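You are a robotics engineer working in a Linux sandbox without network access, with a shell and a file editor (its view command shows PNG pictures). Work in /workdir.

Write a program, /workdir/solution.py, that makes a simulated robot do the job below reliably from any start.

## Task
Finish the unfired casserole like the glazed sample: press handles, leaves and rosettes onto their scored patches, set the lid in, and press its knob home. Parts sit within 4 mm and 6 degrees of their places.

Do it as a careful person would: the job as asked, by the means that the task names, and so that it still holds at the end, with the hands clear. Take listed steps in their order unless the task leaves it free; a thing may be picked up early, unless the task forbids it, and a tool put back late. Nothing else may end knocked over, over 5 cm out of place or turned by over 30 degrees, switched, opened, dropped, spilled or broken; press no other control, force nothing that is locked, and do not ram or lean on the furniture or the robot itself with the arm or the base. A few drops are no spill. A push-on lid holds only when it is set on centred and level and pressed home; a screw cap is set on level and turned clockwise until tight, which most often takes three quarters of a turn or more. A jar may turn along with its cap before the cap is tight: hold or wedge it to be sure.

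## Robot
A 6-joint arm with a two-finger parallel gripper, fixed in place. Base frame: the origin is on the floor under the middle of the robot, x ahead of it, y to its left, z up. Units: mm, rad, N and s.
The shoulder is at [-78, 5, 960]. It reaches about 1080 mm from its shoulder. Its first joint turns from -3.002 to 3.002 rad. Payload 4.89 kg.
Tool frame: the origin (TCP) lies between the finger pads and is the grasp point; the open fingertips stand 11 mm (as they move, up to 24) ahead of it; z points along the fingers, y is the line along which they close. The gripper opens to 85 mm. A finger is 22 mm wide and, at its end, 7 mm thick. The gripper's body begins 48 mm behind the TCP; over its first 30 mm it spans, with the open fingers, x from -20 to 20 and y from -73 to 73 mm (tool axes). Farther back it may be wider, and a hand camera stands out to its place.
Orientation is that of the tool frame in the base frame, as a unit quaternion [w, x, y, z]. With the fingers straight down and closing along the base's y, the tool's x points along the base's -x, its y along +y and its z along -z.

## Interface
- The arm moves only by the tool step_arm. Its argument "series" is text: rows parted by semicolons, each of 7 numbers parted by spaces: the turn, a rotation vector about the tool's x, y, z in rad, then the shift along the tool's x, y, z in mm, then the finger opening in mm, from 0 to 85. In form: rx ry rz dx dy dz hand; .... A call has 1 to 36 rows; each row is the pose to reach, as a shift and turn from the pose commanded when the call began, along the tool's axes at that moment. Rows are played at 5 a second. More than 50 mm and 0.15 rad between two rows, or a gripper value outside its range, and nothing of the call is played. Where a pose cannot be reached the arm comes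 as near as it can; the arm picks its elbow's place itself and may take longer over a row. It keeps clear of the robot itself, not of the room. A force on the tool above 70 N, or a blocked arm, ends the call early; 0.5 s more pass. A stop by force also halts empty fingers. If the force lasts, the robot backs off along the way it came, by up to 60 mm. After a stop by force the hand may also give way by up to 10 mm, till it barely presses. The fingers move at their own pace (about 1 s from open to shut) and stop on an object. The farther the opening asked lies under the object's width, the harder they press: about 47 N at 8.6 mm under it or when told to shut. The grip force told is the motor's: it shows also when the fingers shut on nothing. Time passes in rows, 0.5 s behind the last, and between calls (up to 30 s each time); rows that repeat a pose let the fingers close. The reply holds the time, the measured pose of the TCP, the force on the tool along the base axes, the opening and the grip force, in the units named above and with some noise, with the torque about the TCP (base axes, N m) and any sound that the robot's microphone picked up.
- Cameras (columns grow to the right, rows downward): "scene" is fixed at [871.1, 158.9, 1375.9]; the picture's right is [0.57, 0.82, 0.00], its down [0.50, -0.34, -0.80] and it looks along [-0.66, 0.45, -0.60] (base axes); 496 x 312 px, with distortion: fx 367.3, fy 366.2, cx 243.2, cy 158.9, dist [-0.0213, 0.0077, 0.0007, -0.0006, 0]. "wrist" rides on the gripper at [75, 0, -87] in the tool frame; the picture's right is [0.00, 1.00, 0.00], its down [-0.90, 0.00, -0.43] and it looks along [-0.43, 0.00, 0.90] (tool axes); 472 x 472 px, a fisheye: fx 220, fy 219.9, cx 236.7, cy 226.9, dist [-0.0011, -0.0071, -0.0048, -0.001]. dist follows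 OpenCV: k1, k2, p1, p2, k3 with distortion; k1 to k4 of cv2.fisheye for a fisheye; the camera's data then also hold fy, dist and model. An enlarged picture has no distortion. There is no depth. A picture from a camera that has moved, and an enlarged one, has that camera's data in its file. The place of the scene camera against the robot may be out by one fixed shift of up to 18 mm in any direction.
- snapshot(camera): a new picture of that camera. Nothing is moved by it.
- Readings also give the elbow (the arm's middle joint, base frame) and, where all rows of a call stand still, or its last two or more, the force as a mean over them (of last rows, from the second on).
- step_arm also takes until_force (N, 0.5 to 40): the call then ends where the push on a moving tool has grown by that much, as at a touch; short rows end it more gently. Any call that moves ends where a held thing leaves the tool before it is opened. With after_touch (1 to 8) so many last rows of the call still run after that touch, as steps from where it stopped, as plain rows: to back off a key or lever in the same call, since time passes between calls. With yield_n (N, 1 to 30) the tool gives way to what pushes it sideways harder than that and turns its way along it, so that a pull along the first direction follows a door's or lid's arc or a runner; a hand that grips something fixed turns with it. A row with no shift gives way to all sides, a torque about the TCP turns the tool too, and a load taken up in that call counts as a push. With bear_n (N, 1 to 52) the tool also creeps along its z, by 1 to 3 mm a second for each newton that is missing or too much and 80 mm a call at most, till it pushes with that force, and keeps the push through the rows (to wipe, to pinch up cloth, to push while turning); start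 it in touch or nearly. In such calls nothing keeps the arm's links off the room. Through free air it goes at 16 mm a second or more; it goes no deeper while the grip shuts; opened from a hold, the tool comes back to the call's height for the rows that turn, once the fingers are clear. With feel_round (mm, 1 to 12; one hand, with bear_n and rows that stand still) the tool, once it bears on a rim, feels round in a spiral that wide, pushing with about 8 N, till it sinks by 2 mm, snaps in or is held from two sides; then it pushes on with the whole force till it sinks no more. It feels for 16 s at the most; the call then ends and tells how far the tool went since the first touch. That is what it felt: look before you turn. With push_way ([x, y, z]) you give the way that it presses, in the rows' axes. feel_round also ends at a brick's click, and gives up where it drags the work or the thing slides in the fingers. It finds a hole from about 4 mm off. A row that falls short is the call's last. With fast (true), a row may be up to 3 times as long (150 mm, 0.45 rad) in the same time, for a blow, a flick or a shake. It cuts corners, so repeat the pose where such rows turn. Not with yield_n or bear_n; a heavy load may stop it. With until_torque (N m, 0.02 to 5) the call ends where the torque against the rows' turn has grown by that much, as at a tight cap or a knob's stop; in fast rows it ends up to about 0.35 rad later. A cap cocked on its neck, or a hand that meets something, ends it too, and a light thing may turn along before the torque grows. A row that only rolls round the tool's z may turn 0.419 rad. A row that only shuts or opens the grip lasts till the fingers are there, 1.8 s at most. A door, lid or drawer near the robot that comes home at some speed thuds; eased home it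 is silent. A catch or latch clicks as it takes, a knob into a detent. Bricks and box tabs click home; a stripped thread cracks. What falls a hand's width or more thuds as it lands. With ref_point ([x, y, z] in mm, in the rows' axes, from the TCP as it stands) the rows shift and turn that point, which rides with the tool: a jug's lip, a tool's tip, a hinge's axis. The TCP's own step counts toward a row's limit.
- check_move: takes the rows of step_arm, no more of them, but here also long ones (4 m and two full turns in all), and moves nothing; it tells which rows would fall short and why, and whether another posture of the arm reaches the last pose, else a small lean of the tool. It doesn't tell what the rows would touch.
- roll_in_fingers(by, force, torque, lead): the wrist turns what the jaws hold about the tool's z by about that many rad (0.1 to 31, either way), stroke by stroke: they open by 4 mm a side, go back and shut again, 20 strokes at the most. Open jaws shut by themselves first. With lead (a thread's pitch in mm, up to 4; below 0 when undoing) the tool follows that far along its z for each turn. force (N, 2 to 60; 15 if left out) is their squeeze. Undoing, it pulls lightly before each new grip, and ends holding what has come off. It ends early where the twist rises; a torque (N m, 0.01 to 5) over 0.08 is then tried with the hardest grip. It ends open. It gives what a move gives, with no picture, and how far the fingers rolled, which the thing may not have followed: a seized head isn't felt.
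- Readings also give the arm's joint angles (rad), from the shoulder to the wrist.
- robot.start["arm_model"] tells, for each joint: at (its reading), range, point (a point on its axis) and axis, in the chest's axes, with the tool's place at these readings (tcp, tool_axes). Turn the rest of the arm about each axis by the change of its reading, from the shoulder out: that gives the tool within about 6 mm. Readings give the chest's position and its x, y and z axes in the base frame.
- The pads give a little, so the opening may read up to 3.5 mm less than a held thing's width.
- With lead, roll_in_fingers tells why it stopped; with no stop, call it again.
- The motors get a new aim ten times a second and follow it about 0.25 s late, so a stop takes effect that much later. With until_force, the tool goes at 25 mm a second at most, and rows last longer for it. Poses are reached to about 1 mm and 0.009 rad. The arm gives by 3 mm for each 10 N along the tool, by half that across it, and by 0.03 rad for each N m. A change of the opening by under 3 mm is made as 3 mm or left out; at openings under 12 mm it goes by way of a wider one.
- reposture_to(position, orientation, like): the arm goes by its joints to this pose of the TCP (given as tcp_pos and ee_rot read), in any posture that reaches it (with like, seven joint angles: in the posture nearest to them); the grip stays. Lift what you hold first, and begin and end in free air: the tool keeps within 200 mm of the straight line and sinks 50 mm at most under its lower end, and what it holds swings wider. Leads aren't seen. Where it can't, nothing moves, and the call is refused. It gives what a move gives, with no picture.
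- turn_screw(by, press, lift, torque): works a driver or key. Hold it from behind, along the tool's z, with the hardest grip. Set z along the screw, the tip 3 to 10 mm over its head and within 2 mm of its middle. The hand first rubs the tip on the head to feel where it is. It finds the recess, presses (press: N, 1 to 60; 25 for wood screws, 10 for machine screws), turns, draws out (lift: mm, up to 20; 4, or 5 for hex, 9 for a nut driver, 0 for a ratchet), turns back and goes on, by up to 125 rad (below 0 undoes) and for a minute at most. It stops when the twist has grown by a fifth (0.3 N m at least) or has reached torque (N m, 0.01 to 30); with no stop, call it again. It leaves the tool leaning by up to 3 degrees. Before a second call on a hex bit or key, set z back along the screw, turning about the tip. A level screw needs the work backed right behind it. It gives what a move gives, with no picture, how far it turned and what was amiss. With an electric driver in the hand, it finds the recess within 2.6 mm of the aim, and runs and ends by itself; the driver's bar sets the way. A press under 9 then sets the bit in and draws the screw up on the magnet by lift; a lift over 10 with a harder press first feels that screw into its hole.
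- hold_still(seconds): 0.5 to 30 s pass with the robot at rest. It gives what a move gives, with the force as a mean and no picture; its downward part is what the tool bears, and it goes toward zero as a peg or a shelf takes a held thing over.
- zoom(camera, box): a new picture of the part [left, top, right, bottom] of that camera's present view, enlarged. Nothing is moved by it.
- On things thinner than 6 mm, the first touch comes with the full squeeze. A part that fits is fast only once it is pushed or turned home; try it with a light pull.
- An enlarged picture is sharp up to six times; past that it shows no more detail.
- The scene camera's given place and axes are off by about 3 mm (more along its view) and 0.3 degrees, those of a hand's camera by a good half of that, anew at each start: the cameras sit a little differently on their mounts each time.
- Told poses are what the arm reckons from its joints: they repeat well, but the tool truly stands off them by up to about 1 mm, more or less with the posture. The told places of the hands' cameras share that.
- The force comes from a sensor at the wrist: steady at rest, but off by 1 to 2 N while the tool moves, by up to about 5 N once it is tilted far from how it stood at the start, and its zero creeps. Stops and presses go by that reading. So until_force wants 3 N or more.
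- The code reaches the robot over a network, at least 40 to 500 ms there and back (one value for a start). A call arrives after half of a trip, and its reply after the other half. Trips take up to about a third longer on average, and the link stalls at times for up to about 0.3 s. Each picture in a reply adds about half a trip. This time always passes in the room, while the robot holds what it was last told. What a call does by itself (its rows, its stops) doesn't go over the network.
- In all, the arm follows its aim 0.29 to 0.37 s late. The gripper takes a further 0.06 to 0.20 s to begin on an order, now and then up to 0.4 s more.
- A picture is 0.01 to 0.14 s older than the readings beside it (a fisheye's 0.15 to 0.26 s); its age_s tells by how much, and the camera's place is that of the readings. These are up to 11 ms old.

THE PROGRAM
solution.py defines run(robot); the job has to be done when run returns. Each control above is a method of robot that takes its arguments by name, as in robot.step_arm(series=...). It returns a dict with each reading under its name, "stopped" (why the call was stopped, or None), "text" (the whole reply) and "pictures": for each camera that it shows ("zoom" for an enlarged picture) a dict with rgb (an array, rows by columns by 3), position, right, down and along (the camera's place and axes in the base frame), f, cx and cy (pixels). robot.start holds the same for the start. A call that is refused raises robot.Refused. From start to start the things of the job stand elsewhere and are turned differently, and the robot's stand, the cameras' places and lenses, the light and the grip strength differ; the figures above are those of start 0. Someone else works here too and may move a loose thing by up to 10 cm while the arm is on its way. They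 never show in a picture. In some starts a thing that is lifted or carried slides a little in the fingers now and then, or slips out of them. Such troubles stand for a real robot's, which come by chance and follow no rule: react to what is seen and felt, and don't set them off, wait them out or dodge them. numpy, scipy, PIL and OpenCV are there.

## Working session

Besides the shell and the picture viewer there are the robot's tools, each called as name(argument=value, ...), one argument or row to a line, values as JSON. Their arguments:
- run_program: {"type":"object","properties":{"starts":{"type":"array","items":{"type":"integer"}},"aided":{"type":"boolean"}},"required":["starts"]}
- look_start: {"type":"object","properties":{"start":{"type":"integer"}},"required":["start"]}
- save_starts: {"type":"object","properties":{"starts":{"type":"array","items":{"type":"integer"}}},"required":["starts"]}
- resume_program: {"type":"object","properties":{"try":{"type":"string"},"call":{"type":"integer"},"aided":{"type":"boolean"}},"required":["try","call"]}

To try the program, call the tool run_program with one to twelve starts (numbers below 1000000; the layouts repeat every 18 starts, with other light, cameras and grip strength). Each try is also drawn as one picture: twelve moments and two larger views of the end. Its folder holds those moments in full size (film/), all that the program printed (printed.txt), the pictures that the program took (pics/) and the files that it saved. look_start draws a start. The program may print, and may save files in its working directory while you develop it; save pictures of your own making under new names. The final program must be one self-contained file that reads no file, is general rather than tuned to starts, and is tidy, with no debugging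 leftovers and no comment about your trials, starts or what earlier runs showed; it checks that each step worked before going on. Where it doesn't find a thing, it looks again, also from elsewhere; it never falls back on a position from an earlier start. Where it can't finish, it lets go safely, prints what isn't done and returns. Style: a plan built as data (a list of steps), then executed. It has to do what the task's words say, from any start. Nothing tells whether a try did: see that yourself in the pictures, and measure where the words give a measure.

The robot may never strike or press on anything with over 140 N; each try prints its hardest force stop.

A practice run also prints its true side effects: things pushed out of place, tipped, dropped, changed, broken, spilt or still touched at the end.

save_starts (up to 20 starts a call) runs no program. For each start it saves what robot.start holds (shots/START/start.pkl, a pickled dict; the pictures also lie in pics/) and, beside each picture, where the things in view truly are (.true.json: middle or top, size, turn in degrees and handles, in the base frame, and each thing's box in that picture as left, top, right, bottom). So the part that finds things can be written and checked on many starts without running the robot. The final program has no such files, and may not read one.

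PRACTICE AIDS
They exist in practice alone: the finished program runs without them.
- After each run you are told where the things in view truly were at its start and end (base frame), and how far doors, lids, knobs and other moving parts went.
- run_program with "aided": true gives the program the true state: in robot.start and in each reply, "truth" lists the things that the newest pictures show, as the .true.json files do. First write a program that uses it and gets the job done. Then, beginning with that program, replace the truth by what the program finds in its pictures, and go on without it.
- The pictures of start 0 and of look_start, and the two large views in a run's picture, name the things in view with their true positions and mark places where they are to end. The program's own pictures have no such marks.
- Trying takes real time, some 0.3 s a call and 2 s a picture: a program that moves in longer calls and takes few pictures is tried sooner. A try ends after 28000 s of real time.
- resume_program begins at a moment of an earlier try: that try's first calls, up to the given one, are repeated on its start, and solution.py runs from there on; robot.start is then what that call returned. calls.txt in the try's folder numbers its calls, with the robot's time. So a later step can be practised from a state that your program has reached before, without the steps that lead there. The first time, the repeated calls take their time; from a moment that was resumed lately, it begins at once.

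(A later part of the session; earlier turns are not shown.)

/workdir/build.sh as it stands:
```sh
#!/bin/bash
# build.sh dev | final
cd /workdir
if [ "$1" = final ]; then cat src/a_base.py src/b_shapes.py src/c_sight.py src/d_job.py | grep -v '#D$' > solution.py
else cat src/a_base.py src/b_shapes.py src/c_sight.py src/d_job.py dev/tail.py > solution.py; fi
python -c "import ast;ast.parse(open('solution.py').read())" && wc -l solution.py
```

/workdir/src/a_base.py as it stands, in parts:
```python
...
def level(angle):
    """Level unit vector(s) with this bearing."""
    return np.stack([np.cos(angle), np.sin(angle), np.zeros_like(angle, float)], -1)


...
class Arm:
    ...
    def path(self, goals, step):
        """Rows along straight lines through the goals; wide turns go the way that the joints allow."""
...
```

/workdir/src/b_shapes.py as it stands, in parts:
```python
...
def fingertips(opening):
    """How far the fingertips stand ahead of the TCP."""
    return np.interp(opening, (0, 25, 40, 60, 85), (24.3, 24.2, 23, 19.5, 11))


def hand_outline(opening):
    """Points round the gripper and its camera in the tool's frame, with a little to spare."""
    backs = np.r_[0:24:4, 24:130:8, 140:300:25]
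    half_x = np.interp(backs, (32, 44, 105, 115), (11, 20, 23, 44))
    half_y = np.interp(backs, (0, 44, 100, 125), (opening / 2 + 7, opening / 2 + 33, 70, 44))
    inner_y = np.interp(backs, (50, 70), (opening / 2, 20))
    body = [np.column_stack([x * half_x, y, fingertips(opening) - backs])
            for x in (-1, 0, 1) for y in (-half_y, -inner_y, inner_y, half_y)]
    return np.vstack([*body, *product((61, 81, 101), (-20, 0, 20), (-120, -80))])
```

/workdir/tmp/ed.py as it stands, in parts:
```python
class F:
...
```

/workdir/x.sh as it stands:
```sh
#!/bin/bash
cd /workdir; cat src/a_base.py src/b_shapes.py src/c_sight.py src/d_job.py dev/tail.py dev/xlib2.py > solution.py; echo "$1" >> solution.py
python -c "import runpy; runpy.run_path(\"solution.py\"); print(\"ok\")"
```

```bash
cd /workdir && sed -n 1,400p src/d_job.py
```

```text
# ---------------------------------------------------------------- the things and their places


@dataclass(frozen=True, eq=False)
class Kind:
    """A kind of loose thing, and how it is pinched when it stands upright."""
    name: str
    shape: Shape
    paint: str
    folds: int              # it looks the same this many ways round
    width: float            # across the pinch
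    grip: float             # the opening asked to hold it
    ease: float             # the opening that frees it
    pinch: float            # the height of the pinch over its foot
    depth: float = 0        # how far the pinch lies behind the fingertips
    sway: float = 0         # how far it may tip sideways on its foot, in degrees
    swivel: float = 0       # how far it may turn between the pads, in degrees
    mark: object = None     # a line that shows on its upper face alone
    tips: tuple = (0,)      # by how many degrees it may lie tipped over
    topple: float = 50      # from how many degrees of tip it rights itself when it is let go

    def hold(self, lean):
        """The tool's pose in the thing's frame; the tool leans about the line along which the fingers close."""
        corner = max(0, 11 * np.sin(lean) - self.depth)
        pinch = pose((-corner, 0, self.pinch + corner), (0, lean, 0))
        return pinch @ frame(UP * (fingertips(self.width) - self.depth), -UP, (1, 0, 0))

    def stances(self):
        return turns(24 // self.folds if self.folds < ROUND else 1, 2 * np.pi / self.folds)

    def rests(self):
        """The poses in which it may lie, each with the degrees that it is tipped."""
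        return [(tip, turn @ rest) for tip in self.tips for rest in [self.shape.resting(tip)] for turn in turns(12)]

    def middle(self, T):
        return apply(T, UP * self.shape.height / 2)


def turns(count, whole=2 * np.pi):
    return [pose(turn=UP * whole * i / count) for i in range(count)]


ROUND = 12
HANDLES = Kind("handle", HANDLE, "clay", 2, width=11.2, grip=8.4, ease=15.4, pinch=25, depth=13, sway=4, swivel=0.7,
               tips=(0, 95), topple=9)
LEAVES = Kind("leaf", LEAF, "green", 2, width=16.8, grip=14, ease=22, pinch=2.2, swivel=2, mark=VEIN,
              tips=(0, 90, 180))
ROSETTES = Kind("rosette", ROSETTE, "white", 8, width=24, grip=21, ease=27.4, pinch=2.8, swivel=3, mark=BOSS,
                tips=(0, 90, 180))
LIDS = Kind("lid", LID, "clay", ROUND, width=15.6, grip=0, ease=36, pinch=25)
KNOBS = Kind("knob", KNOB, "clay", ROUND, width=37.2, grip=0, ease=56, pinch=20, depth=10, tips=(0, 70, 180), topple=15)


def arch_pinch(along, about):
    spoke = np.array([np.cos(along), 0, np.sin(along)])
    way = np.sin(about) * spoke + (0, np.cos(about), 0)
    return 3.5 * UP + spoke * (21.2 - 2.3 * np.sin(about) ** 2), way, 11.4 + 4 * np.sin(about), 25 + 35 * np.sin(about)


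# Where a fallen thing may be pinched: the middle of the pinch, its direction, its width and how slippery it is.
PINCHES = {HANDLES: [(1.5 * UP, level(0), 57.5, 50), *(arch_pinch(along, about) for along in rad([45, 90, 135])
                                                 for about in rad(np.arange(0, 180, 15)))],
           LEAVES: [(4 * UP, level(0), 32, 60), (4 * UP, level(np.pi / 2), 16.8, 15), (4 * UP, UP, 8.3, 10)],
           ROSETTES: [(4 * UP, UP, 10, 20), *((4 * UP, way, 24, 15) for way in level(rad(np.arange(0, 180, 22.5))))],
           LIDS: [(29 * UP, way, 15.6, 20) for way in level(rad(np.arange(0, 180, 30)))],
           KNOBS: [(20 * UP, way, 37.2, 40) for way in level(rad(np.arange(0, 180, 15)))]}

LEANS = (0, 15, -15, 30, -30, 44, -44, 52, -52, 60, -60)
# Where on the pads the middle of a pinch may lie: aside, and behind the fingertips.
PADS = ((0, 5), (0, 2), (6, 4), (-6, 4), (8, 2), (-8, 2), (9, 1), (-9, 1))

LID_SEAT = pose(UP * 116)
KNOB_SEAT = pose(UP * 23)


def offset(seat, T):
    """How far a thing is off its seat: shifts in mm and turns in degrees, in the seat's axes."""
    return np.r_[apply(inv(seat), T[:3, 3]), np.degrees(turn_of(inv(seat) @ T))]


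def laid_on(seat, T):
    """T brought down onto the plane of the seat, keeping its sideways tip and its turn."""
    x, y, _, tip, _, turn = offset(seat, T)
    return seat @ pose((x, y, 0), rad([tip, 0, turn]))


def lean_of(T):
    """How many degrees a pose's z axis is from straight down."""
    return np.degrees(np.arccos(np.clip(-T[2, 2], -1, 1)))


def lean_limit(up):
    """How many degrees the hand may lean when this direction in it is to point up: more with its camera on top."""
    return 44 + 16 * max(np.cos(bearing(up)), 0)


def way_out(tool):
    """Poses that take the hand back and up from a pose, and then stand it straight."""
    way = [moved(tool @ pose(-back * UP), up * UP) for back, up in ((10, 2), (25, 8), (40, 20), (40, 45))]
    return [*way, frame(way[-1][:3, 3], -UP, np.cross(UP, tool[:3, 1]))]


# ---------------------------------------------------------------- the job


class Job:
    def __init__(self, robot):
        self.robot, self.arm = robot, Arm(robot)
        self.eye = Eye(robot, self.arm)
        self.pot = self.slab = self.bench = None
        self.haunts = {}    # for each kind, where to look for it first
        self.misses = []    # where a thing seen from afar was not there on a closer look
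        self.failed = []    # the tool's poses at pinches that failed
        self.sought = None  # the kind that the present step is about
        self.held = None    # the kind of what is in the fingers
        self.way = []       # the poses through which it was carried
        self.placed = set()     # the steps whose things were left on their seats
        self.chance = np.random.default_rng(0)
        self.begun = []     # the steps that were begun, each time anew

    # ---- finding

    def survey(self):
        """Find the pot and the slab, and where the other things are likely to be."""
        scene = self.robot.start["pictures"]["scene"]
        eye, along = np.array(scene["position"]), np.array(scene["along"])
        aim = eye + along * (BENCH - eye[2]) / along[2]
        for centre in [aim, *(aim + 200 * level(rad(np.arange(0, 360, 90))))]:
            self.arm.travel(self.eye.stand(centre, 510), hand=85)
            view = self.eye.whole()
            self.bench = bench_colour(view, centre)
            clay, slate = view.paint("clay", self.bench), view.paint("slate", self.bench)
            pots = search(view, POT_HULL, clay, turns(1), disc(centre, 450, 6))
            slabs = search(view, SLAB, slate, turns(36, np.pi), disc(centre, 450, 8))
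            note("survey", [round(s, 2) for s, _ in pots[:2] + slabs[:2]])  #D
            if not pots or not slabs or pots[0][0] < 0.6:
                continue
            pot, self.slab = pots[0][1], fit([view], SLAB, slabs[0][1], (8, 8, 0, 0, 0, 4))
            if match(view, SLAB, self.slab, [(POT_HULL, pot)]) < 0.6:
                continue
            for kind in (HANDLES, LEAVES, ROSETTES):
                self.haunts[kind] = [self.slab[:3, 3]]
            places = self.open_places(view, pot, disc(pot[:3, 3], 420, 3))
            for kind in (LIDS, KNOBS):
                self.haunts[kind] = [T[:3, 3] for _, T in search(view, kind.shape, clay, turns(1), places)[:2]]
                note("  ", kind.name, *(p[:2] for p in self.haunts[kind]))  #D
            if self.measure_pot(pot):
                return
        raise Trouble("the casserole and the slab were not found")

    def measure_pot(self, pot):
        """Fix the pot's pose, and the camera's true place on the hand, from several sides."""
        self.arm.travel(self.eye.stand(pot[:3, 3], 400))
        view = self.eye.zoom(apply(pot, UP * 70), 135)
        spots = [(view.paint(step.kind.paint, self.bench), step.kind.middle(step.seat)) for step in self.placed]
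        pot = facing(view, fit([view], POT, pot, (8, 8, 0, 0, 0, 0)), spots)
        views = [self.look_at_pot(pot, degrees) for degrees in (50, 0, -50)]
        terms = np.vstack([np.hstack([np.eye(3)[:, :2], -view.tool[:3, :3]]) for view in views])
        for spread in ((4, 4, 4, 0, 0, 2), (1.5, 1.5, 1.5, 0, 0, 1)):
            views = [View(view.picture, view.tool, view.opening, self.eye.mount) for view in views]
            fits = [fit([view], POT, pot, spread) for view in views]
            places = np.concatenate([T[:3, 3] - UP * BENCH for T in fits])
            x, y, *shift = np.linalg.lstsq(terms, places, rcond=None)[0]
            pot = pose((x, y, BENCH), UP * bearing(sum(T[:3, 0] for T in fits)))
            self.eye.mount = self.eye.mount + shift
        note("pot", pot[:2, 3], np.degrees(bearing(pot[:3, 0])), "mount", self.eye.mount, [round(match(view, POT, T), 2) for view, T in zip(views, fits)])  #D
        if min(match(view, POT, T) for view, T in zip(views, fits)) < 0.6 or norm(self.eye.mount) > 15:
            self.eye.mount = np.zeros(3)
            return False
        self.pot = pot
        return True

    def look_at_pot(self, pot, degrees):
        """A view of the whole pot from above and from this side of its front."""
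        front, middle = bearing(pot[:3, 0]), apply(pot, UP * 100)
        side = unit(level(front + rad(degrees)) + 1.45 * UP)
        if self.arm.aim[2, 3] < BENCH + 135:
            self.arm.move(self.arm.above(self.arm.aim))
        self.arm.move(self.eye.stand(middle, 270, side, level(front - 0.8 * rad(degrees))), hand=85)
        return self.eye.zoom(middle, 135)

    def track_pot(self, view, covers=()):
        """Follow the pot, which slides a little under a push."""
        pot = fit([view], POT, self.pot, (3, 3, 0, 0, 0, 1.5), covers)
        self.pot = pot if match(view, POT, pot, covers) > 0.5 else None
        if self.pot is None:
            raise Trouble("the casserole is not where it was")

    def open_places(self, view, pot, places):
        """These places set down on the slab, the bat or the bench, without those that the pot hides."""
        on_slab = (abs(apply(inv(self.slab), places)[:, :2]) < (85, 120)).all(1)
        on_bat = norm(apply(inv(pot), places)[:, :2], axis=1) < 110
        places = np.column_stack([places[:, :2], BENCH + 25 * on_slab + 8.2 * on_bat])
        return places[~POT_HULL.hides(apply(inv(pot), places + 10 * UP), apply(inv(pot), view.eye))]

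    def sees(self, view, kind, T, covers=(), least=0.58):
        edges = match(view, kind.shape, T, covers)
        paint = filled(view, kind.shape, T, view.paint(kind.paint, self.bench, shaded=True), covers)
        view.picture["log"]["seen"] = edges, paint  #D
        return edges > least and paint > 0.3

    def look_from(self, side, place, radius):
        """A view of a place from this side, or None where the arm does not get there."""
        for distance in (400, 320, 250):
            with suppress(OutOfReach):
                tool = self.eye.stand(place, distance, side)
                if self.room(tool, 85) > 25:
                    self.arm.travel(tool, hand=85)
                    return self.eye.zoom(place, radius)
        return None

    def slants(self, place):
        """Sides from which a place is seen aslant, past the pot and not from beyond."""
        sides = unit(level(bearing(place - self.pot[:3, 3]) + rad([45, -45, 0, 90, -90, 135, -135, 180])) + 1.1 * UP)
        return [side for side in sides if side @ self.arm.outward(place) < 0.3
                and not POT.hides(apply(inv(self.pot), [place]), apply(inv(self.pot), place + 400 * side))[0]]

    def look_for(self, kind, centre, side):
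        """A loose thing of this kind near a place: its pose and whether it stands upright, or None."""
        wide = self.look_from(side, centre, 195)
        if wide is None:
            return None
        paint, places = wide.paint(kind.paint, self.bench), self.open_places(wide, self.pot, disc(centre, 195, 2.5))
        for _, guess in search(wide, kind.shape, paint, kind.stances(), places):
            view = self.eye.zoom(kind.middle(guess), kind.shape.radius + 25)
            thing = fit([view], kind.shape, guess, (3, 3, 0, 0, 0, 8 * (kind.folds < ROUND)))
            face_up = kind.mark is None or marked(view, thing, kind.mark)
            if face_up and self.sees(view, kind, thing, least=0.85) and not self.missed(thing):
                note("  ", "found", kind.name, thing[:3, 3], np.degrees(bearing(thing[:3, 0])))  #D
                return thing, True
        guesses = search(wide, kind.shape, paint, [rest for _, rest in kind.rests()], places, least=0.12)
        spots = [np.r_[kind.middle(T)[:2], apply(T, kind.shape.points)[:, 2].min()] for _, T in guesses]
        if kind.folds == ROUND and norm((centre - self.pot[:3, 3])[:2]) < 90:
            spots.insert(0, np.r_[centre[:2], BENCH + 125])
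        for spot, view in [(spot, self.eye.zoom(spot, kind.shape.radius + 35)) for spot in spots]:
            thing = self.locate(kind, spot, view)
            if thing is not None and self.missed(thing) < 6:
                return thing, False
        return None

    def missed(self, thing):
        """How often the fingers have gone for something at this pose in vain."""
        return sum(norm(thing[:3, 3] - miss) < 8 for miss in self.misses)

    def locate(self, kind, spot, view):
        """The pose of a thing that lies anyhow near a spot, from a view of it and two more; None if it isn't there."""
        shape, covers, views = kind.shape, self.solids(), [view]

        def refit(T, across, up, tilt):
            return fit(views, shape, T, (across, across, up, tilt, tilt, tilt), covers, pose(kind.middle(T)))

        def merit(T):
            marks = [marked(v, T, kind.mark) for v in views
                     if kind.mark is not None and unit(v.eye - T[:3, 3]) @ T[:3, 2] > 0.3]
            return np.mean([match(v, shape, T, covers) for v in views]) + 0.2 * any(marks) - 0.1 * bool(marks)

        guesses = [refit(moved(rest, spot + self.chance.normal(0, shape.radius / 5, 3) * (1, 1, 0)), shape.radius / 4, 0, 15)
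                   for _, rest in kind.rests() * (6 // len(kind.tips))]
        guesses = [T for T in guesses if self.sees(view, kind, T, covers, least=0.65)]
        if not guesses:
            return None
        middle = kind.middle(max(guesses, key=merit))
        others = (self.look_from(side, middle, shape.radius + 30) for side in self.slants(middle))
        views += islice(filter(None, others), 2)
        thing = refit(max((refit(T, 2, 6, 12) for T in guesses), key=merit), 1, 1, 4)
        note("  ", "locate", kind.name, kind.middle(thing), np.degrees(np.arccos(thing[2, 2])), merit(thing), [match(v, shape, thing, covers) for v in views])  #D
        return self.settled(kind, thing) if merit(thing) > 0.7 and self.sees(view, kind, thing, covers) else None

    def settled(self, kind, thing):
        """The thing brought to rest on the bench, the bat or the slab, if it nearly does."""
        lowest = apply(thing, kind.shape.points)[:, 2].min() - BENCH
        lift = min((top - lowest for top in (0, 8.2, 25)), key=abs)
        return moved(thing, lift * UP) if abs(lift) < 3 else thing

    def find(self, kind):
        """Look for a loose thing of this kind where it is likely to be, then all round the pot."""
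        foot, sides = self.pot[:3, 3], level(bearing(self.pot[:3, 0]) + rad([0, 60, -60, 120, -120]))
        looks = [(centre, UP) for centre in (*self.haunts[kind], *(foot + 220 * sides))]
        looks += [(foot + 100 * side, unit(side + UP)) for side in sides[:3]]
        for centre, side in looks:
            found = self.look_for(kind, centre, side)
            if found:
                return found
        raise Lost(f"no loose {kind.name} was found")

    def free_place(self):
        """The place on the slab that is farthest from the parts on it."""
        self.arm.travel(self.eye.stand(self.slab[:3, 3], 400), hand=85)
        view, grid = self.eye.zoom(self.slab[:3, 3], 170), disc(UP * 25, 150, 4)
        self.slab = fit([view], SLAB, self.slab, (5, 5, 0, 0, 0, 1.5), [(POT, self.pot)])
        paint = np.max([view.paint(kind.paint, self.bench) for kind in (HANDLES, LEAVES, ROSETTES)], axis=0)
        top, inner = (apply(self.slab, grid[(abs(grid[:, :2]) < half).all(1)]) for half in ((78, 113), (50, 75)))
        parts = top[sample(blur(paint, 2), view.project(top)) > 0.5]
        room = norm(inner[:, None] - parts, axis=2).min(1, initial=75)
        return inner[np.argmax(room - 0.05 * norm(inner - self.slab[:3, 3], axis=1))]

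    # ---- taking and carrying

    def solids(self, but=None):
        """The shapes and poses of the slab, the pot and what has been put on it, but for one step's thing."""
        trimmings = [(step.kind.shape, self.pot @ step.seat) for step in self.placed - {but}]
        return [(SLAB, self.slab), (POT, self.pot), *trimmings]

    def clearance(self, points):
        """How far these points keep off the solids; the pot is given a wider berth."""
        return min(shape.distance(apply(inv(T), points)).min() - 1.5 * (shape is POT) for shape, T in self.solids())

    def room(self, tool, opening):
        """How far the hand keeps off the bench and the solids."""
        hand = apply(tool, hand_outline(opening))
        return min(hand[:, 2].min() - BENCH, self.clearance(hand))

    def handiest(self, T, count, hold, rise, opening=None):
        """T turned by a count-th of a turn or several, to where the arm holds it best and can lift it; or None."""
        options = sorted((T @ turn for turn in turns(count)), key=lambda P: P[:3, 0] @ self.arm.outward(P[:3, 3]))
        return next((P for P in options[:max(2, count // 2)]
                     if (opening is None or self.room(moved(P @ hold, UP), opening) > 3)
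                     and self.arm.reaches(P @ hold, P @ pose(UP * rise) @ hold)), None)

    def plan_hold(self, kind, thing, seat):
        """The hold with the least lean, and how the upright thing and its seat are turned for it; or None."""
        for lean in rad([0, 10, 15, 20, 25, 30, 35]):
            hold, is_round = kind.hold(lean), kind.folds == ROUND
            start = self.handiest(thing, kind.folds, hold, 145 if is_round else 60, kind.width + 14)
            end = self.handiest(seat, ROUND if is_round else 2, hold, 45)
            if start is not None and end is not None:
                return hold, start, end
        return None

    def take(self, kind, hold, thing):
        """Go down to an upright thing, looking at it twice on the way, and pinch it."""
        self.arm.travel(moved(thing @ hold, UP * 38), hand=kind.width + 14)
        for last in (False, True):
            view = self.eye.zoom(kind.middle(thing), kind.shape.radius + 15)
            seen = fit([view], kind.shape, thing, (2.5, 2.5, 0, 0, 0, 4 * (kind.folds < ROUND)))
            if not self.sees(view, kind, seen, least=0.5) or last and norm(offset(thing, seen)[:2]) > 2.5:
                raise Trouble(f"the {kind.name} is not where it was")
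            thing = seen
            if not last and self.arm.move(moved(thing @ hold, UP * 30), thing @ hold, step=5, touch=5):
                raise Trouble(f"the fingers met something beside the {kind.name}")
        self.held, self.way = kind, [self.arm.aim]
        self.grasp()
        note(kind.name, "at", thing[:3, 3], "lean", np.degrees(np.arccos(-hold[2, 2])), self.arm.width, self.arm.squeeze)  #D

    def pick(self, step):
        """Find the step's thing and take it. Gives the tool's pose in its frame, and its seat in the pot's frame."""
        self.sought = kind = step.kind
        for _ in range(7):
            thing, upright = self.find(kind)
            plan = upright and self.plan_hold(kind, thing, self.pot @ step.seat)
            self.misses.append(thing[:3, 3])
            self.remember(thing[:3, 3])
            if plan:
                hold, start, end = plan
                self.take(kind, hold, start)
                self.misses.pop()
                return hold, inv(self.pot) @ end
            self.set_right(kind, thing)
        raise Trouble(f"the {kind.name} cannot be set upright")

    def remember(self, place):
        """Note a place at which to look first for what is sought."""
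        others = [haunt for haunt in self.haunts[self.sought] if norm((haunt - place)[:2]) > 30]
        self.haunts[self.sought] = [np.r_[place[:2], BENCH], *others]

    def grasp(self):
        self.arm.still(6, self.held.grip)
        self.check_hold()

    def holds(self):
        return self.arm.squeeze > 8 and self.arm.width > self.arm.hand + 1

    def check_hold(self):
        if not self.holds():
            raise Slipped(f"the {self.held.name} is not in the fingers")
        if abs(self.arm.width - self.held.width) > 2.5:
            raise Trouble(f"the {self.held.name} sits askew in the fingers")

    def carry(self, *goals):
        self.way += goals
        self.arm.move(*goals, step=22)
        self.check_hold()

    def headroom(self, place):
        """The height at which the held part clears what stands near this place."""
        shape = self.held.shape
        if (abs(apply(inv(self.slab), place)[:2]) < np.add((85, 120), shape.radius + 35)).all():
            return BENCH + 37 + (HANDLE.height if self.sought is HANDLES else shape.height)
        gaps = [norm((place - spot)[:2]) - kind.shape.radius for kind in (LIDS, KNOBS) for spot in self.haunts[kind]]
        return BENCH + (45 if min(gaps, default=0) < shape.radius + 45 else 16)

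    def round_the_pot(self, hold, end):
        """Poses of the tool that take the held part upright, low and round the pot's near side toward end."""
        arm, centre, start = self.arm, self.pot[:3, 3], self.arm.aim @ inv(hold)
        near = bearing(-arm.outward(centre))
        sides = [wrap(bearing(T[:3, 3] - centre) - near) for T in (start, end)]
        yaws = [wrap(bearing(T[:3, 0]) - bearing(-arm.outward(T[:3, 3]))) for T in (start, end)]
        radii = np.array([norm((T[:3, 3] - centre)[:2]) for T in (start, end)])
```

```bash
cd /workdir && sed -n 400,780p src/d_job.py; cat dev/tail.py
```

```text
        radii = np.array([norm((T[:3, 3] - centre)[:2]) for T in (start, end)])
        route = [at_height(start, max(self.headroom(start[:3, 3]), start[2, 3] + 12)) @ hold]
        count = int(max(abs(sides[1] - sides[0]) / 0.12, abs(yaws[1] - yaws[0]) / 0.3)) + 2
        for side, yaw in zip(np.linspace(*sides, count)[1:], np.linspace(*yaws, count)[1:]):
            for radius in max(150, *(radii - 300 * abs(side - np.array(sides)))) + np.arange(0, 60, 6):
                place = centre + radius * level(near + side)
                tool = at_height(pose(place, UP * (bearing(-arm.outward(place)) + yaw)), self.headroom(place)) @ hold
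                if self.room(tool, self.held.width) > 5:
                    break
            route.append(tool)
        return route

    def leave(self, step=None):
        """Note that the fingers are about to let go, and of which step's thing on its seat."""
        self.held, self.way = None, []
        self.placed |= {step} - {None}

    def put_back(self):
        """Set what is held down where it was taken, and open the fingers."""
        arm, kind, way = self.arm, self.held, self.way
        self.leave()
        try:
            arm.still(6, kind.grip)
            if self.holds():
                nearest = np.argmin([norm(T[:3, 3] - arm.tool[:3, 3]) for T in way])
                arm.move(*way[nearest:0:-1], moved(way[0], 12 * UP), step=22)
                arm.move(moved(way[0], -10 * UP), step=2, touch=3)
        except Slipped:
            pass
        self.remember(apply(arm.tool, UP * fingertips(arm.width)))
        arm.still(4, kind.ease)

    def let_go(self):
        """Put down what is held, and lift the hand clear."""
        arm = self.arm
        try:
            if self.held:
                self.put_back()
            if arm.aim[2, 3] < BENCH + 200:
                arm.withdraw(-45 * arm.aim[:3, 2])
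            arm.move(arm.above(arm.aim))
        except (Trouble, self.robot.Refused) as trouble:
            print(f"letting go: {trouble}")

    # ---- things that have fallen

    def grips(self, kind, thing):
        """The ways to pinch a thing as it lies: a cost, the tool's pose, and the width."""
        for (middle, way, width, slip), sign, degrees in product(PINCHES[kind], (1, -1), LEANS):
            way = sign * thing[:3, :3] @ way
            if abs(way[2]) > 0.8:
                continue
            jaws = frame(apply(thing, middle), way, -UP) @ frame((0, 0, 0), level(rad(degrees)), level(rad(degrees + 90)))
            failures = sum(norm((T - jaws)[:3, 3]) < 45 and abs(T[:3, 1] @ way) > 0.85 for T in self.failed)
            if failures > 1 or lean_of(jaws) > lean_limit(jaws[2, :3]) + 1:
                continue
            cost = 60 * failures + lean_of(jaws) / 3 - 10 * jaws[:3, 2] @ self.arm.outward(jaws[:3, 3])
            for aside, depth in PADS:
                tool = jaws @ pose((aside, 0, depth - fingertips(width)))
                if kind.shape.distance(apply(inv(thing) @ tool, hand_outline(width + 7))).min() > 0.5:
                    room = min(self.room(T, width + 7) for T in (tool, *way_out(tool)))
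                    if room > 0.2:
                        yield cost + slip / depth - 4 * min(room, 3), tool, width

    def release(self, kind, held, width):
        """A cost, and the tool's pose that sets a thing, held at this pose in it, most nearly upright on the origin."""
        lean = rad(min(lean_of(held), lean_limit(held[:3, 2])))
        tool = inv(frame(kind.middle(held), np.sin(lean) * level(bearing(held[:3, 2])) - np.cos(lean) * UP, (1, 0, 0)))
        foot, finger = (apply(T, points)[:, 2].min() for T, points in ((tool @ held, kind.shape.points), (tool, hand_outline(width))))
        tip, drop = 180 - lean_of(tool @ held), max(foot - finger, 0)
        cost = np.interp(tip, (0, kind.topple, kind.topple + 10, 100, 180), (0, 25, 80, 120, 200))
        return cost + drop + lean_of(tool) / 3, moved(tool, (drop - foot) * UP)

    def plan_regrasp(self, kind, thing, place):
        """The tool's poses that take a thing from where it lies to the most upright rest at place, and the width."""
        arm, outward = self.arm, self.arm.outward(place)
        plans = [(cost + more, start, down, width) for cost, start, width in self.grips(kind, thing)
                 for more, down in [self.release(kind, inv(start) @ thing, width)]]
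        for _, start, down, width in sorted(plans, key=lambda plan: plan[0]):
            if not arm.reaches(start, *way_out(start)[-2:], spare=5):
                continue
            top = (inv(start) @ thing)[:3, 2]
            ends = (moved(turn @ down, place) for turn in turns(12))
            for end in sorted(ends, key=lambda T: T[:3, :3] @ (10 * top + (1, 0, -5)) @ outward):
                if end[:3, 2] @ outward > -0.2 and self.room(moved(end, 4 * UP), width + 10) > 3 and arm.reaches(end, way_out(end)[-1], spare=5):
                    note("   regrasp", len(plans), _, "lean", np.sign(start[2, 0]) * lean_of(start), np.sign(end[2, 0]) * lean_of(end), "w", width, "tip", 180 - lean_of(end @ inv(start) @ thing), "room", self.room(start, width + 7))  #D
                    return start, end, width
        return None

    def plan_nudge(self, kind, thing):
        """The tool's poses through which the shut fingers push a thing toward the open."""
        points, middle = apply(thing, kind.shape.points[::10]), kind.middle(thing)
        away, hand = level(bearing(middle - self.pot[:3, 3])), hand_outline(0)

        def cramp(way):
            end = np.r_[middle[:2], BENCH + 4] + 50 * way
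            return 2 * max(norm(end - self.pot[:3, 3]), 165) - self.clearance([end])

        ways = [way for way in level(rad(np.arange(0, 360, 12)))
                if min(self.clearance(points + 3 * UP + way * gone) for gone in range(10, 60, 10)) > -4]
        stances = list(product((0, 6, -6, 12, -12), (2.5, 5, 11), (0, 0.3, 0.6, 0.95), turns(8)))
        for way, (aside, height, lean, turn) in product(sorted(ways, key=cramp), stances):
            tool = frame(middle + aside * np.cross(UP, way), -UP - lean * away, away) @ turn @ pose(-fingertips(0) * UP)
            tool = moved(tool, (points[:, 2].min() + height - apply(tool, hand)[:, 2].min()) * UP)
            if self.room(tool, 0) < 0.5:
                continue
            touch = next((gone for gone in range(-50, 0, 2)
                          if kind.shape.distance(apply(inv(thing) @ moved(tool, gone * way), hand)).min() < 0), None)
            stroke = [moved(tool, (touch + gone) * way) for gone in range(-7, 50, 7)] if touch else []
            path = stroke and [*way_out(stroke[0]), *stroke, *way_out(stroke[-1])]
            if path and all(self.room(T, 0) > 0.5 for T in path) and self.arm.reaches(*path, spare=5):
                note("   nudge", np.degrees(bearing(way)), aside, height, lean, touch)  #D
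                return stroke
        raise Trouble(f"the {kind.name} can be neither pinched nor pushed as it lies")

    def reach_in(self, kind, tool, opening):
        """Bring the fingers to a pose beside a thing, feeling for anything in their way."""
        arm, (above, leaning, *way) = self.arm, way_out(tool)[::-1]
        arm.travel(above, hand=opening)
        if arm.move(leaning, touch=10) or arm.move(*way, tool, step=5, touch=4) and norm((arm.tool - tool)[:3, 3]) > 2:
            raise Trouble(f"the fingers met something beside the {kind.name}")

    def back_out(self):
        way = way_out(self.arm.aim)
        self.arm.withdraw((way[2] - self.arm.aim)[:3, 3])
        self.arm.move(*way[3:])

    def nudge(self, kind, thing):
        """Push a thing that cannot be pinched where it lies out of its corner."""
        stroke = self.plan_nudge(kind, thing)
        self.reach_in(kind, stroke[0], 0)
        self.arm.move(stroke[-1], step=3, touch=10)
        note("   pushed", norm((self.arm.aim - stroke[0])[:3, 3]))  #D
        self.arm.withdraw((stroke[0] - stroke[1])[:3, 3] / 2)
        self.back_out()
        self.track_pot(self.look_at_pot(self.pot, 0))

    def set_right(self, kind, thing):
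        """Pinch a thing as it lies, and set it down on a free place of the slab, as nearly upright as the hand can."""
        arm, place = self.arm, self.free_place()
        plan = self.plan_regrasp(kind, thing, place)
        if plan is None:
            return self.nudge(kind, thing)
        start, end, width = plan
        self.failed.append(start)
        self.reach_in(kind, start, width + 7)
        self.held, self.way = replace(kind, grip=width - 3, ease=width + 7), [arm.aim]
        for grip in width - np.array([3, 6, 8]):
            arm.still(6, grip)
            if arm.width > grip + 2:
                break
        self.held = replace(self.held, width=arm.width, grip=grip)
        note("   width", arm.width, arm.squeeze)  #D
        self.carry(*way_out(start))
        base = frame(apply(arm.aim, UP * (fingertips(width) + 30)), UP, -arm.outward(start[:3, 3]))
        way_in = way_out(end)[::-1]
        if kind.folds < ROUND:
            self.carry(*self.round_the_pot(inv(base) @ arm.aim, frame(place, UP, -arm.outward(place))))
        else:
            self.carry(arm.above(arm.aim), arm.above(way_in[0]))
        self.carry(way_in[0], moved(end, 45 * UP), moved(end, 10 * UP))
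        touch = arm.feel(-UP, 20, force=2.5, step=1)
        self.remember(place)
        self.failed, self.misses = [], []
        self.leave()
        arm.play([touch] * 5, width + 10)
        self.back_out()

    # ---- handles, leaves and rosettes

    def look_at_patch(self, kind, seat, guess, spread):
        """Follow the pot, and find the part that lies on the patch between the fingers. None if it isn't seen."""
        self.track_pot(self.eye.zoom(apply(self.pot, 0.6 * seat[:3, 3] + 48 * UP), 110), [(kind.shape, guess)])
        view = self.eye.zoom(kind.middle(self.pot @ seat), 40)
        part = fit([view], kind.shape, laid_on(self.pot @ seat, guess), spread)
        self.pot = fit([view], POT, self.pot, (1, 1, 0, 0, 0, 1), [(kind.shape, part)])
        return part if self.sees(view, kind, part) else None

    def touch_patch(self, kind, seat, hold):
        """Rest the held part on its patch, correcting till it lies true. Gives the hold as it then is."""
        arm = self.arm
        for _ in range(5):
            place = self.pot @ seat
            arm.move(place @ pose(8 * UP) @ hold)
            self.check_hold()
            arm.feel(-place[:3, 2], 18, force=2, step=0.5)
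            part = self.look_at_patch(kind, seat, arm.tool @ inv(hold), (2.5, 1.5, 0, kind.sway, 0, kind.swivel))
            if part is None:
                raise Trouble(f"the {kind.name} sits askew in the fingers")
            hold, error = inv(part) @ arm.tool, offset(self.pot @ seat, part)
            note("   touch", error[[0, 1, 3, 5]], "proud", offset(place, arm.tool @ inv(self.nominal))[2])  #D
            if norm(error[:2]) < 1.7 and norm(error[3:]) < 3:
                return hold
            arm.move(moved(arm.aim, 6 * place[:3, 2]))
        raise Trouble(f"the {kind.name} does not come to lie true on its patch")

    def stick(self, step, seat, nominal):
        """Press the held part on and ease the fingers. Gives the way back to it if it is seen to stay, after
        which the fingers are clear of it; a part that slides down onto the lower finger is pinched again."""
        arm, kind, hold = self.arm, step.kind, nominal
        for force in np.linspace(2.5, 6, 8):
            hold = self.touch_patch(kind, seat, hold)
            normal = (self.pot @ seat)[:3, 2]
            downhill = unit(normal * normal[2] - UP)
            arm.bear(-normal, force)
            note("   force", arm.push(-normal))  #D
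            arm.play([arm.aim] * 5 + [moved(arm.aim, 2 * normal)] * 3 * (not kind.sway), kind.ease)
            play, centred = (arm.width - kind.width) / 2, laid_on(self.pot @ seat, arm.tool @ inv(hold))
            spread = (2.5, 2.5, 0, kind.sway, 0, 2 * kind.swivel)
            part = self.look_at_patch(kind, seat, moved(centred, downhill * play / 2), spread)
            if part is None:
                note("   unseen")  #D
                part = moved(centred, downhill * play)
            slide = (apply(part, UP * kind.pinch) - apply(centred, UP * kind.pinch)) @ downhill
            error = offset(self.pot @ seat, part)
            note("   eased", error[[0, 1, 3, 5]], "gap", play - slide)  #D
            if play - slide > 0.8 and norm(error[:2]) < 2.7 and norm(error[3:]) < 4:
                self.leave(step)
                arm.withdraw(slide * downhill + normal)
                return
            proud = np.clip(offset(np.eye(4), hold @ inv(nominal))[2], -5, 5) if kind.sway else 0
            hold = pose(UP * proud) @ nominal
            across = apply(inv(self.pot @ seat) @ centred, UP * kind.pinch)[1]
            again = self.pot @ seat @ pose((error[0], across, 0.3)) @ hold
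            arm.play(arm.path([again], 5) + [again] * 2)
            self.grasp()
        raise Trouble(f"the {kind.name} does not stay on its patch")

    def press_on(self, step):
        """Take a part to its patch, and press it on till it stays there when the fingers open."""
        hold, seat = self.pick(step)
        self.nominal = hold  #D
        over = self.pot @ seat @ pose(45 * UP)
        self.carry(*self.round_the_pot(hold, over), over @ hold)
        self.track_pot(self.eye.zoom(apply(self.pot, 0.6 * seat[:3, 3] + 48 * UP), 110), [(step.kind.shape, over)])
        self.stick(step, seat, hold)
        self.arm.withdraw(45 * over[:3, 2])

    # ---- lid and knob

    def measure_hold(self, kind, hold):
        """The tool's pose in the frame of the round thing that it holds up."""
        guess = self.arm.tool @ inv(hold)
        view = self.eye.zoom(kind.middle(guess), kind.shape.radius + 15)
        thing = fit([view], kind.shape, guess, (3, 0.7, 3, 0, 4, 0), axes=guess @ pose(UP * kind.pinch))
        note("   in hand", offset(guess, thing)[:5])  #D
        if not self.sees(view, kind, thing):
            raise Trouble(f"the {kind.name} sits askew in the fingers")
        return inv(thing) @ self.arm.tool

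    def lower_onto(self, step, sight):
        """Take a round thing and rest it on its seat, which sight finds. Gives the tool's pose at the touch."""
        arm, kind = self.arm, step.kind
        hold, seat = self.pick(step)
        over = self.pot @ seat @ pose(32 * UP)
        self.carry(at_height(arm.aim @ inv(hold), over[2, 3]) @ hold, over @ hold)
        for _ in range(4):
            hold = self.measure_hold(kind, hold)
            place = sight(seat, [(kind.shape, arm.tool @ inv(hold))])
            arm.move(place @ pose(18 * UP) @ hold)
            touch = arm.feel(-UP, 28, force=3, step=1.5)
            note("   touch", offset(place, touch @ inv(hold))[:3])  #D
            if offset(place, touch @ inv(hold))[2] < 4:
                return touch
            arm.move(place @ pose(32 * UP) @ hold)
            self.check_hold()
        raise Trouble(f"the {kind.name} does not go down onto its seat")

    def sight_mouth(self, seat, covers):
        self.track_pot(self.eye.zoom(apply(self.pot, 100 * UP), 125), covers)
        return self.pot @ seat

    def sight_stub(self, seat, covers):
        self.sight_mouth(seat, covers + [(LID, self.pot @ LID_SEAT)])
        view, covers = self.eye.zoom(apply(self.pot, 125 * UP), 90), covers + [(POT, self.pot)]
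        lid = fit_in_gap(view, LID, self.pot @ seat @ inv(KNOB_SEAT), covers)
        note("   lid", offset(self.pot @ seat, lid)[:2])  #D
        if marked(view, self.pot, GALLERY) or not self.sees(view, LIDS, lid, covers):
            raise Trouble("the lid is not seen in the casserole")
        return lid @ KNOB_SEAT

    def set_in(self, step):
        """Take the lid by its stub and lower it into the pot's mouth."""
        touch = self.lower_onto(step, self.sight_mouth)
        self.leave(step)
        self.arm.play([touch] * 5, step.kind.ease)
        self.arm.withdraw(50 * UP)

    def press_home(self, step):
        """Lower the knob onto the lid's stub and push till it snaps home."""
        arm = self.arm
        touch = self.lower_onto(step, self.sight_stub)
        while "snap" not in arm.play([moved(arm.aim, -2.5 * UP)] * 4)["text"]:
            if arm.push(-UP) > 55 or arm.aim[2, 3] < touch[2, 3] - 30:
                raise Trouble("the knob does not snap home")
        note("   snap", arm.push(-UP))  #D
        self.leave(step)
        arm.play([moved(touch, -2 * UP)] * 3)
        arm.still(4, step.kind.ease)
        arm.withdraw(50 * UP)

    # ---- checking

    def is_done(self, step):
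        """Whether the step's thing is seen sitting true on its seat, from one side or another."""
        kind, is_round = step.kind, step.kind.folds == ROUND
        side = 0.55 * np.degrees(bearing(step.seat[:3, 3]))
        for degrees in (side, side - np.copysign(30, side)):
            self.track_pot(self.look_at_pot(self.pot, degrees))
            seat, covers = self.pot @ step.seat, self.solids(but=step) * (kind is LIDS)
            view = self.eye.zoom(kind.middle(seat), kind.shape.radius + 20)
            thing = fit([view], kind.shape, seat, (2, 2, 0, kind.sway / 3, 0, 3 * (not is_round)), covers)
            error, seen = offset(seat, thing), self.sees(view, kind, thing, covers) and not (kind is LIDS and marked(view, self.pot, GALLERY))
            note("   check", error[[0, 1, 3, 5]], view.picture["log"]["seen"])  #D
            if seen and norm(error[:3]) < 4 and norm(error[3:]) < 6:
                return True
        return False

    def finish(self, step, tries=12):
        """Do a step, anew after any trouble, till it is seen to be done."""
        while tries > 0:
            tries -= 1
            try:
                if self.pot is None:
                    self.survey()
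                if step in (self.placed if step.kind is KNOBS else self.begun) and self.is_done(step):
                    self.placed.add(step)
                    return True
                if step in self.placed:
                    print(f"{step.text}: the {step.kind.name} is not on its seat")
                self.placed.discard(step)
                self.begun.append(step)
                step.action(self, step)
            except (Trouble, self.robot.Refused) as trouble:
                print(f"{step.text}: {trouble}")
                self.let_go()
                tries -= 3 * isinstance(trouble, Lost)
        return False

    def review(self, steps):
        """Go over these steps, doing again what has come undone, till a round finds them all done."""
        for _ in range(4):
            before = len(self.begun)
            if not all(self.finish(step) for step in steps):
                break
            if len(self.begun) == before:
                return True
        return False


@dataclass(frozen=True, eq=False)
class Step:
    text: str
    action: callable
    kind: Kind
    seat: np.ndarray        # in the pot's frame
    review: bool = False    # whether all the work so far is looked over after it


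PLAN = [
    Step("press on the first handle", Job.press_on, HANDLES, seat_on(np.eye(4), 90)),
    Step("press on the second handle", Job.press_on, HANDLES, seat_on(np.eye(4), -90)),
    Step("press on the first leaf", Job.press_on, LEAVES, seat_on(np.eye(4), 54)),
    Step("press on the second leaf", Job.press_on, LEAVES, seat_on(np.eye(4), -54)),
    Step("press on the first rosette", Job.press_on, ROSETTES, seat_on(np.eye(4), 18)),
    Step("press on the second rosette", Job.press_on, ROSETTES, seat_on(np.eye(4), -18), review=True),
    Step("set the lid in", Job.set_in, LIDS, LID_SEAT),
    Step("press the knob home", Job.press_home, KNOBS, LID_SEAT @ KNOB_SEAT, review=True),
]


def run(robot):
    job = Job(robot)
    for count, step in enumerate(PLAN, 1):
        if not job.finish(step) or step.review and not job.review(PLAN[:count]):
            print("Not done:", "; ".join(step.text for step in PLAN if step not in job.placed))
            return
    job.let_go()
    print("The casserole is finished.")


import pickle, sys, traceback
LOG = []; NOTES = []; CALLS = [0]
_print = print
def print(*a):
    note(*a); _print(NOTES[-1])
def tag():
    f = sys._getframe(2); names = []
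    while f and len(names) < 2:
        if f.f_code.co_name not in ('zoom', 'whole', '<listcomp>'): names.append(f.f_code.co_name)
        f = f.f_back
    return ' '.join(names)
def note(*a):
    def f(x):
        if isinstance(x, str): return x
        x = np.asarray(x, float)
        return ','.join(f'{v:.2f}' if isinstance(a, tuple) and abs(x).max() <= 1 and x.min() >= 0 else f'{v:.1f}' for v in x.ravel())
    NOTES.append(' '.join(map(f, a)) + f' #{len(LOG) - 1} c{CALLS[0]}')
_fit = fit
SHAPES = {id(v): k for k, v in list(globals().items()) if isinstance(v, Shape)}
def fit(views, shape, guess, spread, covers=(), axes=None):
    T = _fit(views, shape, guess, spread, covers, axes)
    for view in views: view.picture['log']['fits'].append((SHAPES[id(shape)], T, guess, [(SHAPES[id(s)], P) for s, P in covers]))
    return T
_run = run
def run(robot):
    class Counted:
        def __getattr__(self, k):
            v = getattr(robot, k)
            if k in ('start', 'Refused'): return v
            def call(**kw):
                CALLS[0] += 1; r = v(**kw)
                heard = [l for l in r['text'].split('\n') if 'heard' in l]
                if heard: note('     ', *heard)
                return r
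            return call
    try: _run(Counted())
    except Exception: print(traceback.format_exc()[-900:])
    finally: dump()
def dump():
    out = [dict(l, rgb=cv2.imencode('.jpg', l['rgb'], [cv2.IMWRITE_JPEG_QUALITY, 97, cv2.IMWRITE_JPEG_SAMPLING_FACTOR, cv2.IMWRITE_JPEG_SAMPLING_FACTOR_444])[1]) for l in LOG]
    pickle.dump(out, open('log.pkl', 'wb')); open('notes.txt', 'w').write('\n'.join(NOTES) + '\n')
```

```bash
cd /workdir && cat tmp/ed.py && cat tmp/pl.py && (time python tmp/pl.py > tmp/pl_before.txt 2>&1); tail -5 tmp/pl_before.txt; nproc
```

```text
class F:
    def __init__(s,p): s.p='/workdir/'+p; s.s=open(s.p).read()
    def __enter__(s): return s
    def __exit__(s,t,*a):
        if t is None: open(s.p,'w').write(s.s)
    def rep(s,a,b):
        assert s.s.count(a)==1,(s.s.count(a),a); s.s=s.s.replace(a,b)
    def cut(s,a,b,new):
        i=s.s.index(a); j=s.s.index(b,i); s.s=s.s[:i]+new+s.s[j:]
exec(open('/workdir/tmp/off.py').read().split('def tpot')[0]); exec(open('/workdir/src/d_job.py').read())
LOG=[]; tag=lambda:''
def note(*a): print(*[x if isinstance(x,str) else np.round(x,1) for x in a],end=' ')
K={'HANDLE':HANDLES,'LEAF':LEAVES,'ROSETTE':ROSETTES,'LID':LIDS,'KNOB':KNOBS}
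def job(case):
    r,i,s,T,c=case
    class R: start=pickle.load(open(f'shots/{r.split("start")[1]}/start.pkl','rb'))
    j=Job(R); j.slab,j.pot=c[0][1],c[1][1]; j.solids=lambda:[(globals()[a],b) for a,b in c]
    j.arm.angles=j.arm.solve(j.eye.stand(j.slab[:3,3],400)); return j
cases=pickle.load(open('tmp/cases.pkl','rb'))
if __name__=='__main__':
  for n,case in enumerate(cases):
    if len(sys.argv)>1 and str(n) not in sys.argv[1:]: continue
    r,i,s,T,c=case; j=job(case); k=K[s]; t=time.time()
    if hasattr(j,'settled'): T=j.settled(k,T)
    print(n,r[-3:],i,s,k.middle(T),round(np.degrees(np.arccos(T[2,2]))),end=' ')
    try: j.plan_regrasp(k,T,apply(j.slab,UP*25)) or j.plan_nudge(k,T)
    except Trouble as e: print('NONE grips',len(list(j.grips(k,T))),end=' ')
    print(round(time.time()-t,1),'s')
66 106 117 LEAF [259.  513.2 745.6] 171    regrasp 4 151.5 lean -16.5 60.0 w 16.8 tip 99.1 room 0.8 0.8 s
67 106 132 LEAF [248.7 515.6 744.3] 179    regrasp 13 168.7 lean -30.0 60.0 w 32 tip 88.9 room 1.5 0.7 s
68 106 142 LEAF [389.4 489.8 773.5] 88    regrasp 145 38.7 lean 0.0 60.0 w 32 tip 27.8 room 2.7 1.0 s
69 106 156 LEAF [432.2 494.5 772.7] 28    regrasp 8 70.2 lean 19.9 -10.0 w 32 tip 0.0 room 0.6 0.6 s
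70 106 169 LEAF [430.9 492.1 769.4] 179    regrasp 82 130.9 lean -44.0 60.0 w 16.8 tip 76.6 room 0.6 0.8 s
2
real	2m52.456s
user	2m52.311s
sys	0m0.136s
```

```bash
cd /workdir && python - <<'E'
import sys; sys.path.insert(0,'tmp')
from ed import F
with F('src/b_shapes.py') as f:
    i=f.s.index('def hand_outline')
    f.s=f.s[:i]+'''def hand_outline(opening):
    """Points round the gripper, its camera and the wrist in the tool's frame, with a little to spare."""
    backs = np.r_[0:24:4, 24:115:8]
    half_x = np.interp(backs, (32, 44, 105), (11, 20, 23))
    half_y = np.interp(backs, (0, 44, 100, 125), (opening / 2 + 7, opening / 2 + 33, 70, 44))
    inner_y = np.interp(backs, (50, 70), (opening / 2, 20))
    body = [np.column_stack([x * half_x, y, fingertips(opening) - backs])
            for x in (-1, 0, 1) for y in (-half_y, -inner_y, inner_y, half_y)]
    wrist = [54 * level(rad(np.arange(0, 360, 20))) - back * UP for back in range(92, 280, 20)]
    return np.vstack([*body, *wrist, *product((61, 81, 101), (-20, 0, 20), (-120, -80))])
'''
E
(python tmp/pl.py $(seq 0 35) > tmp/pl_a.txt 2>&1 &) ; python tmp/pl.py $(seq 36 70) > tmp/pl_b.txt 2>&1; sleep 45; cat tmp/pl_a.txt tmp/pl_b.txt > tmp/pl_after.txt; wc -l tmp/pl_after.txt; for f in before after; do echo $f $(grep -c regrasp tmp/pl_$f.txt) $(grep -c nudge tmp/pl_$f.txt) $(grep -c NONE tmp/pl_$f.txt); done; diff <(sed 's/ [0-9.]* s$//; s/regrasp [0-9]* /regrasp /' tmp/pl_before.txt) <(sed 's/ [0-9.]* s$//; s/regrasp [0-9]* /regrasp /' tmp/pl_after.txt) | grep '^[<>]' | cut -c1-150 | head -50
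```

```text
71 tmp/pl_after.txt
before 55 13 3
after 55 13 3
< 54 100 307 LEAF [423.5 566.1 744.9] 174    regrasp 197.8 lean 0.0 -44.0 w 32 tip 130.3 room 0.9
> 54 100 307 LEAF [423.5 566.1 744.9] 174    regrasp 204.4 lean 44.0 -44.0 w 32 tip 97.7 room 0.9
< 60 101 150 HANDLE [463.5 587.8 772. ] 97    regrasp 76.8 lean 44.0 -44.0 w 57.5 tip 9.2 room 1.1
> 60 101 150 HANDLE [463.5 587.8 772. ] 97    regrasp 88.4 lean -30.0 60.0 w 57.5 tip 7.2 room 2.2
< 63 102 53 HANDLE [539.6 419.4 771.9] 97    regrasp 64.2 lean -30.0 60.0 w 57.5 tip 6.7 room 4.1
> 63 102 53 HANDLE [539.6 419.4 771.9] 97    regrasp 48.8 lean 52.0 -44.0 w 57.5 tip 0.7 room 3.2
```

```bash
cd /workdir && ./build.sh dev
```

```text
1459 solution.py
```

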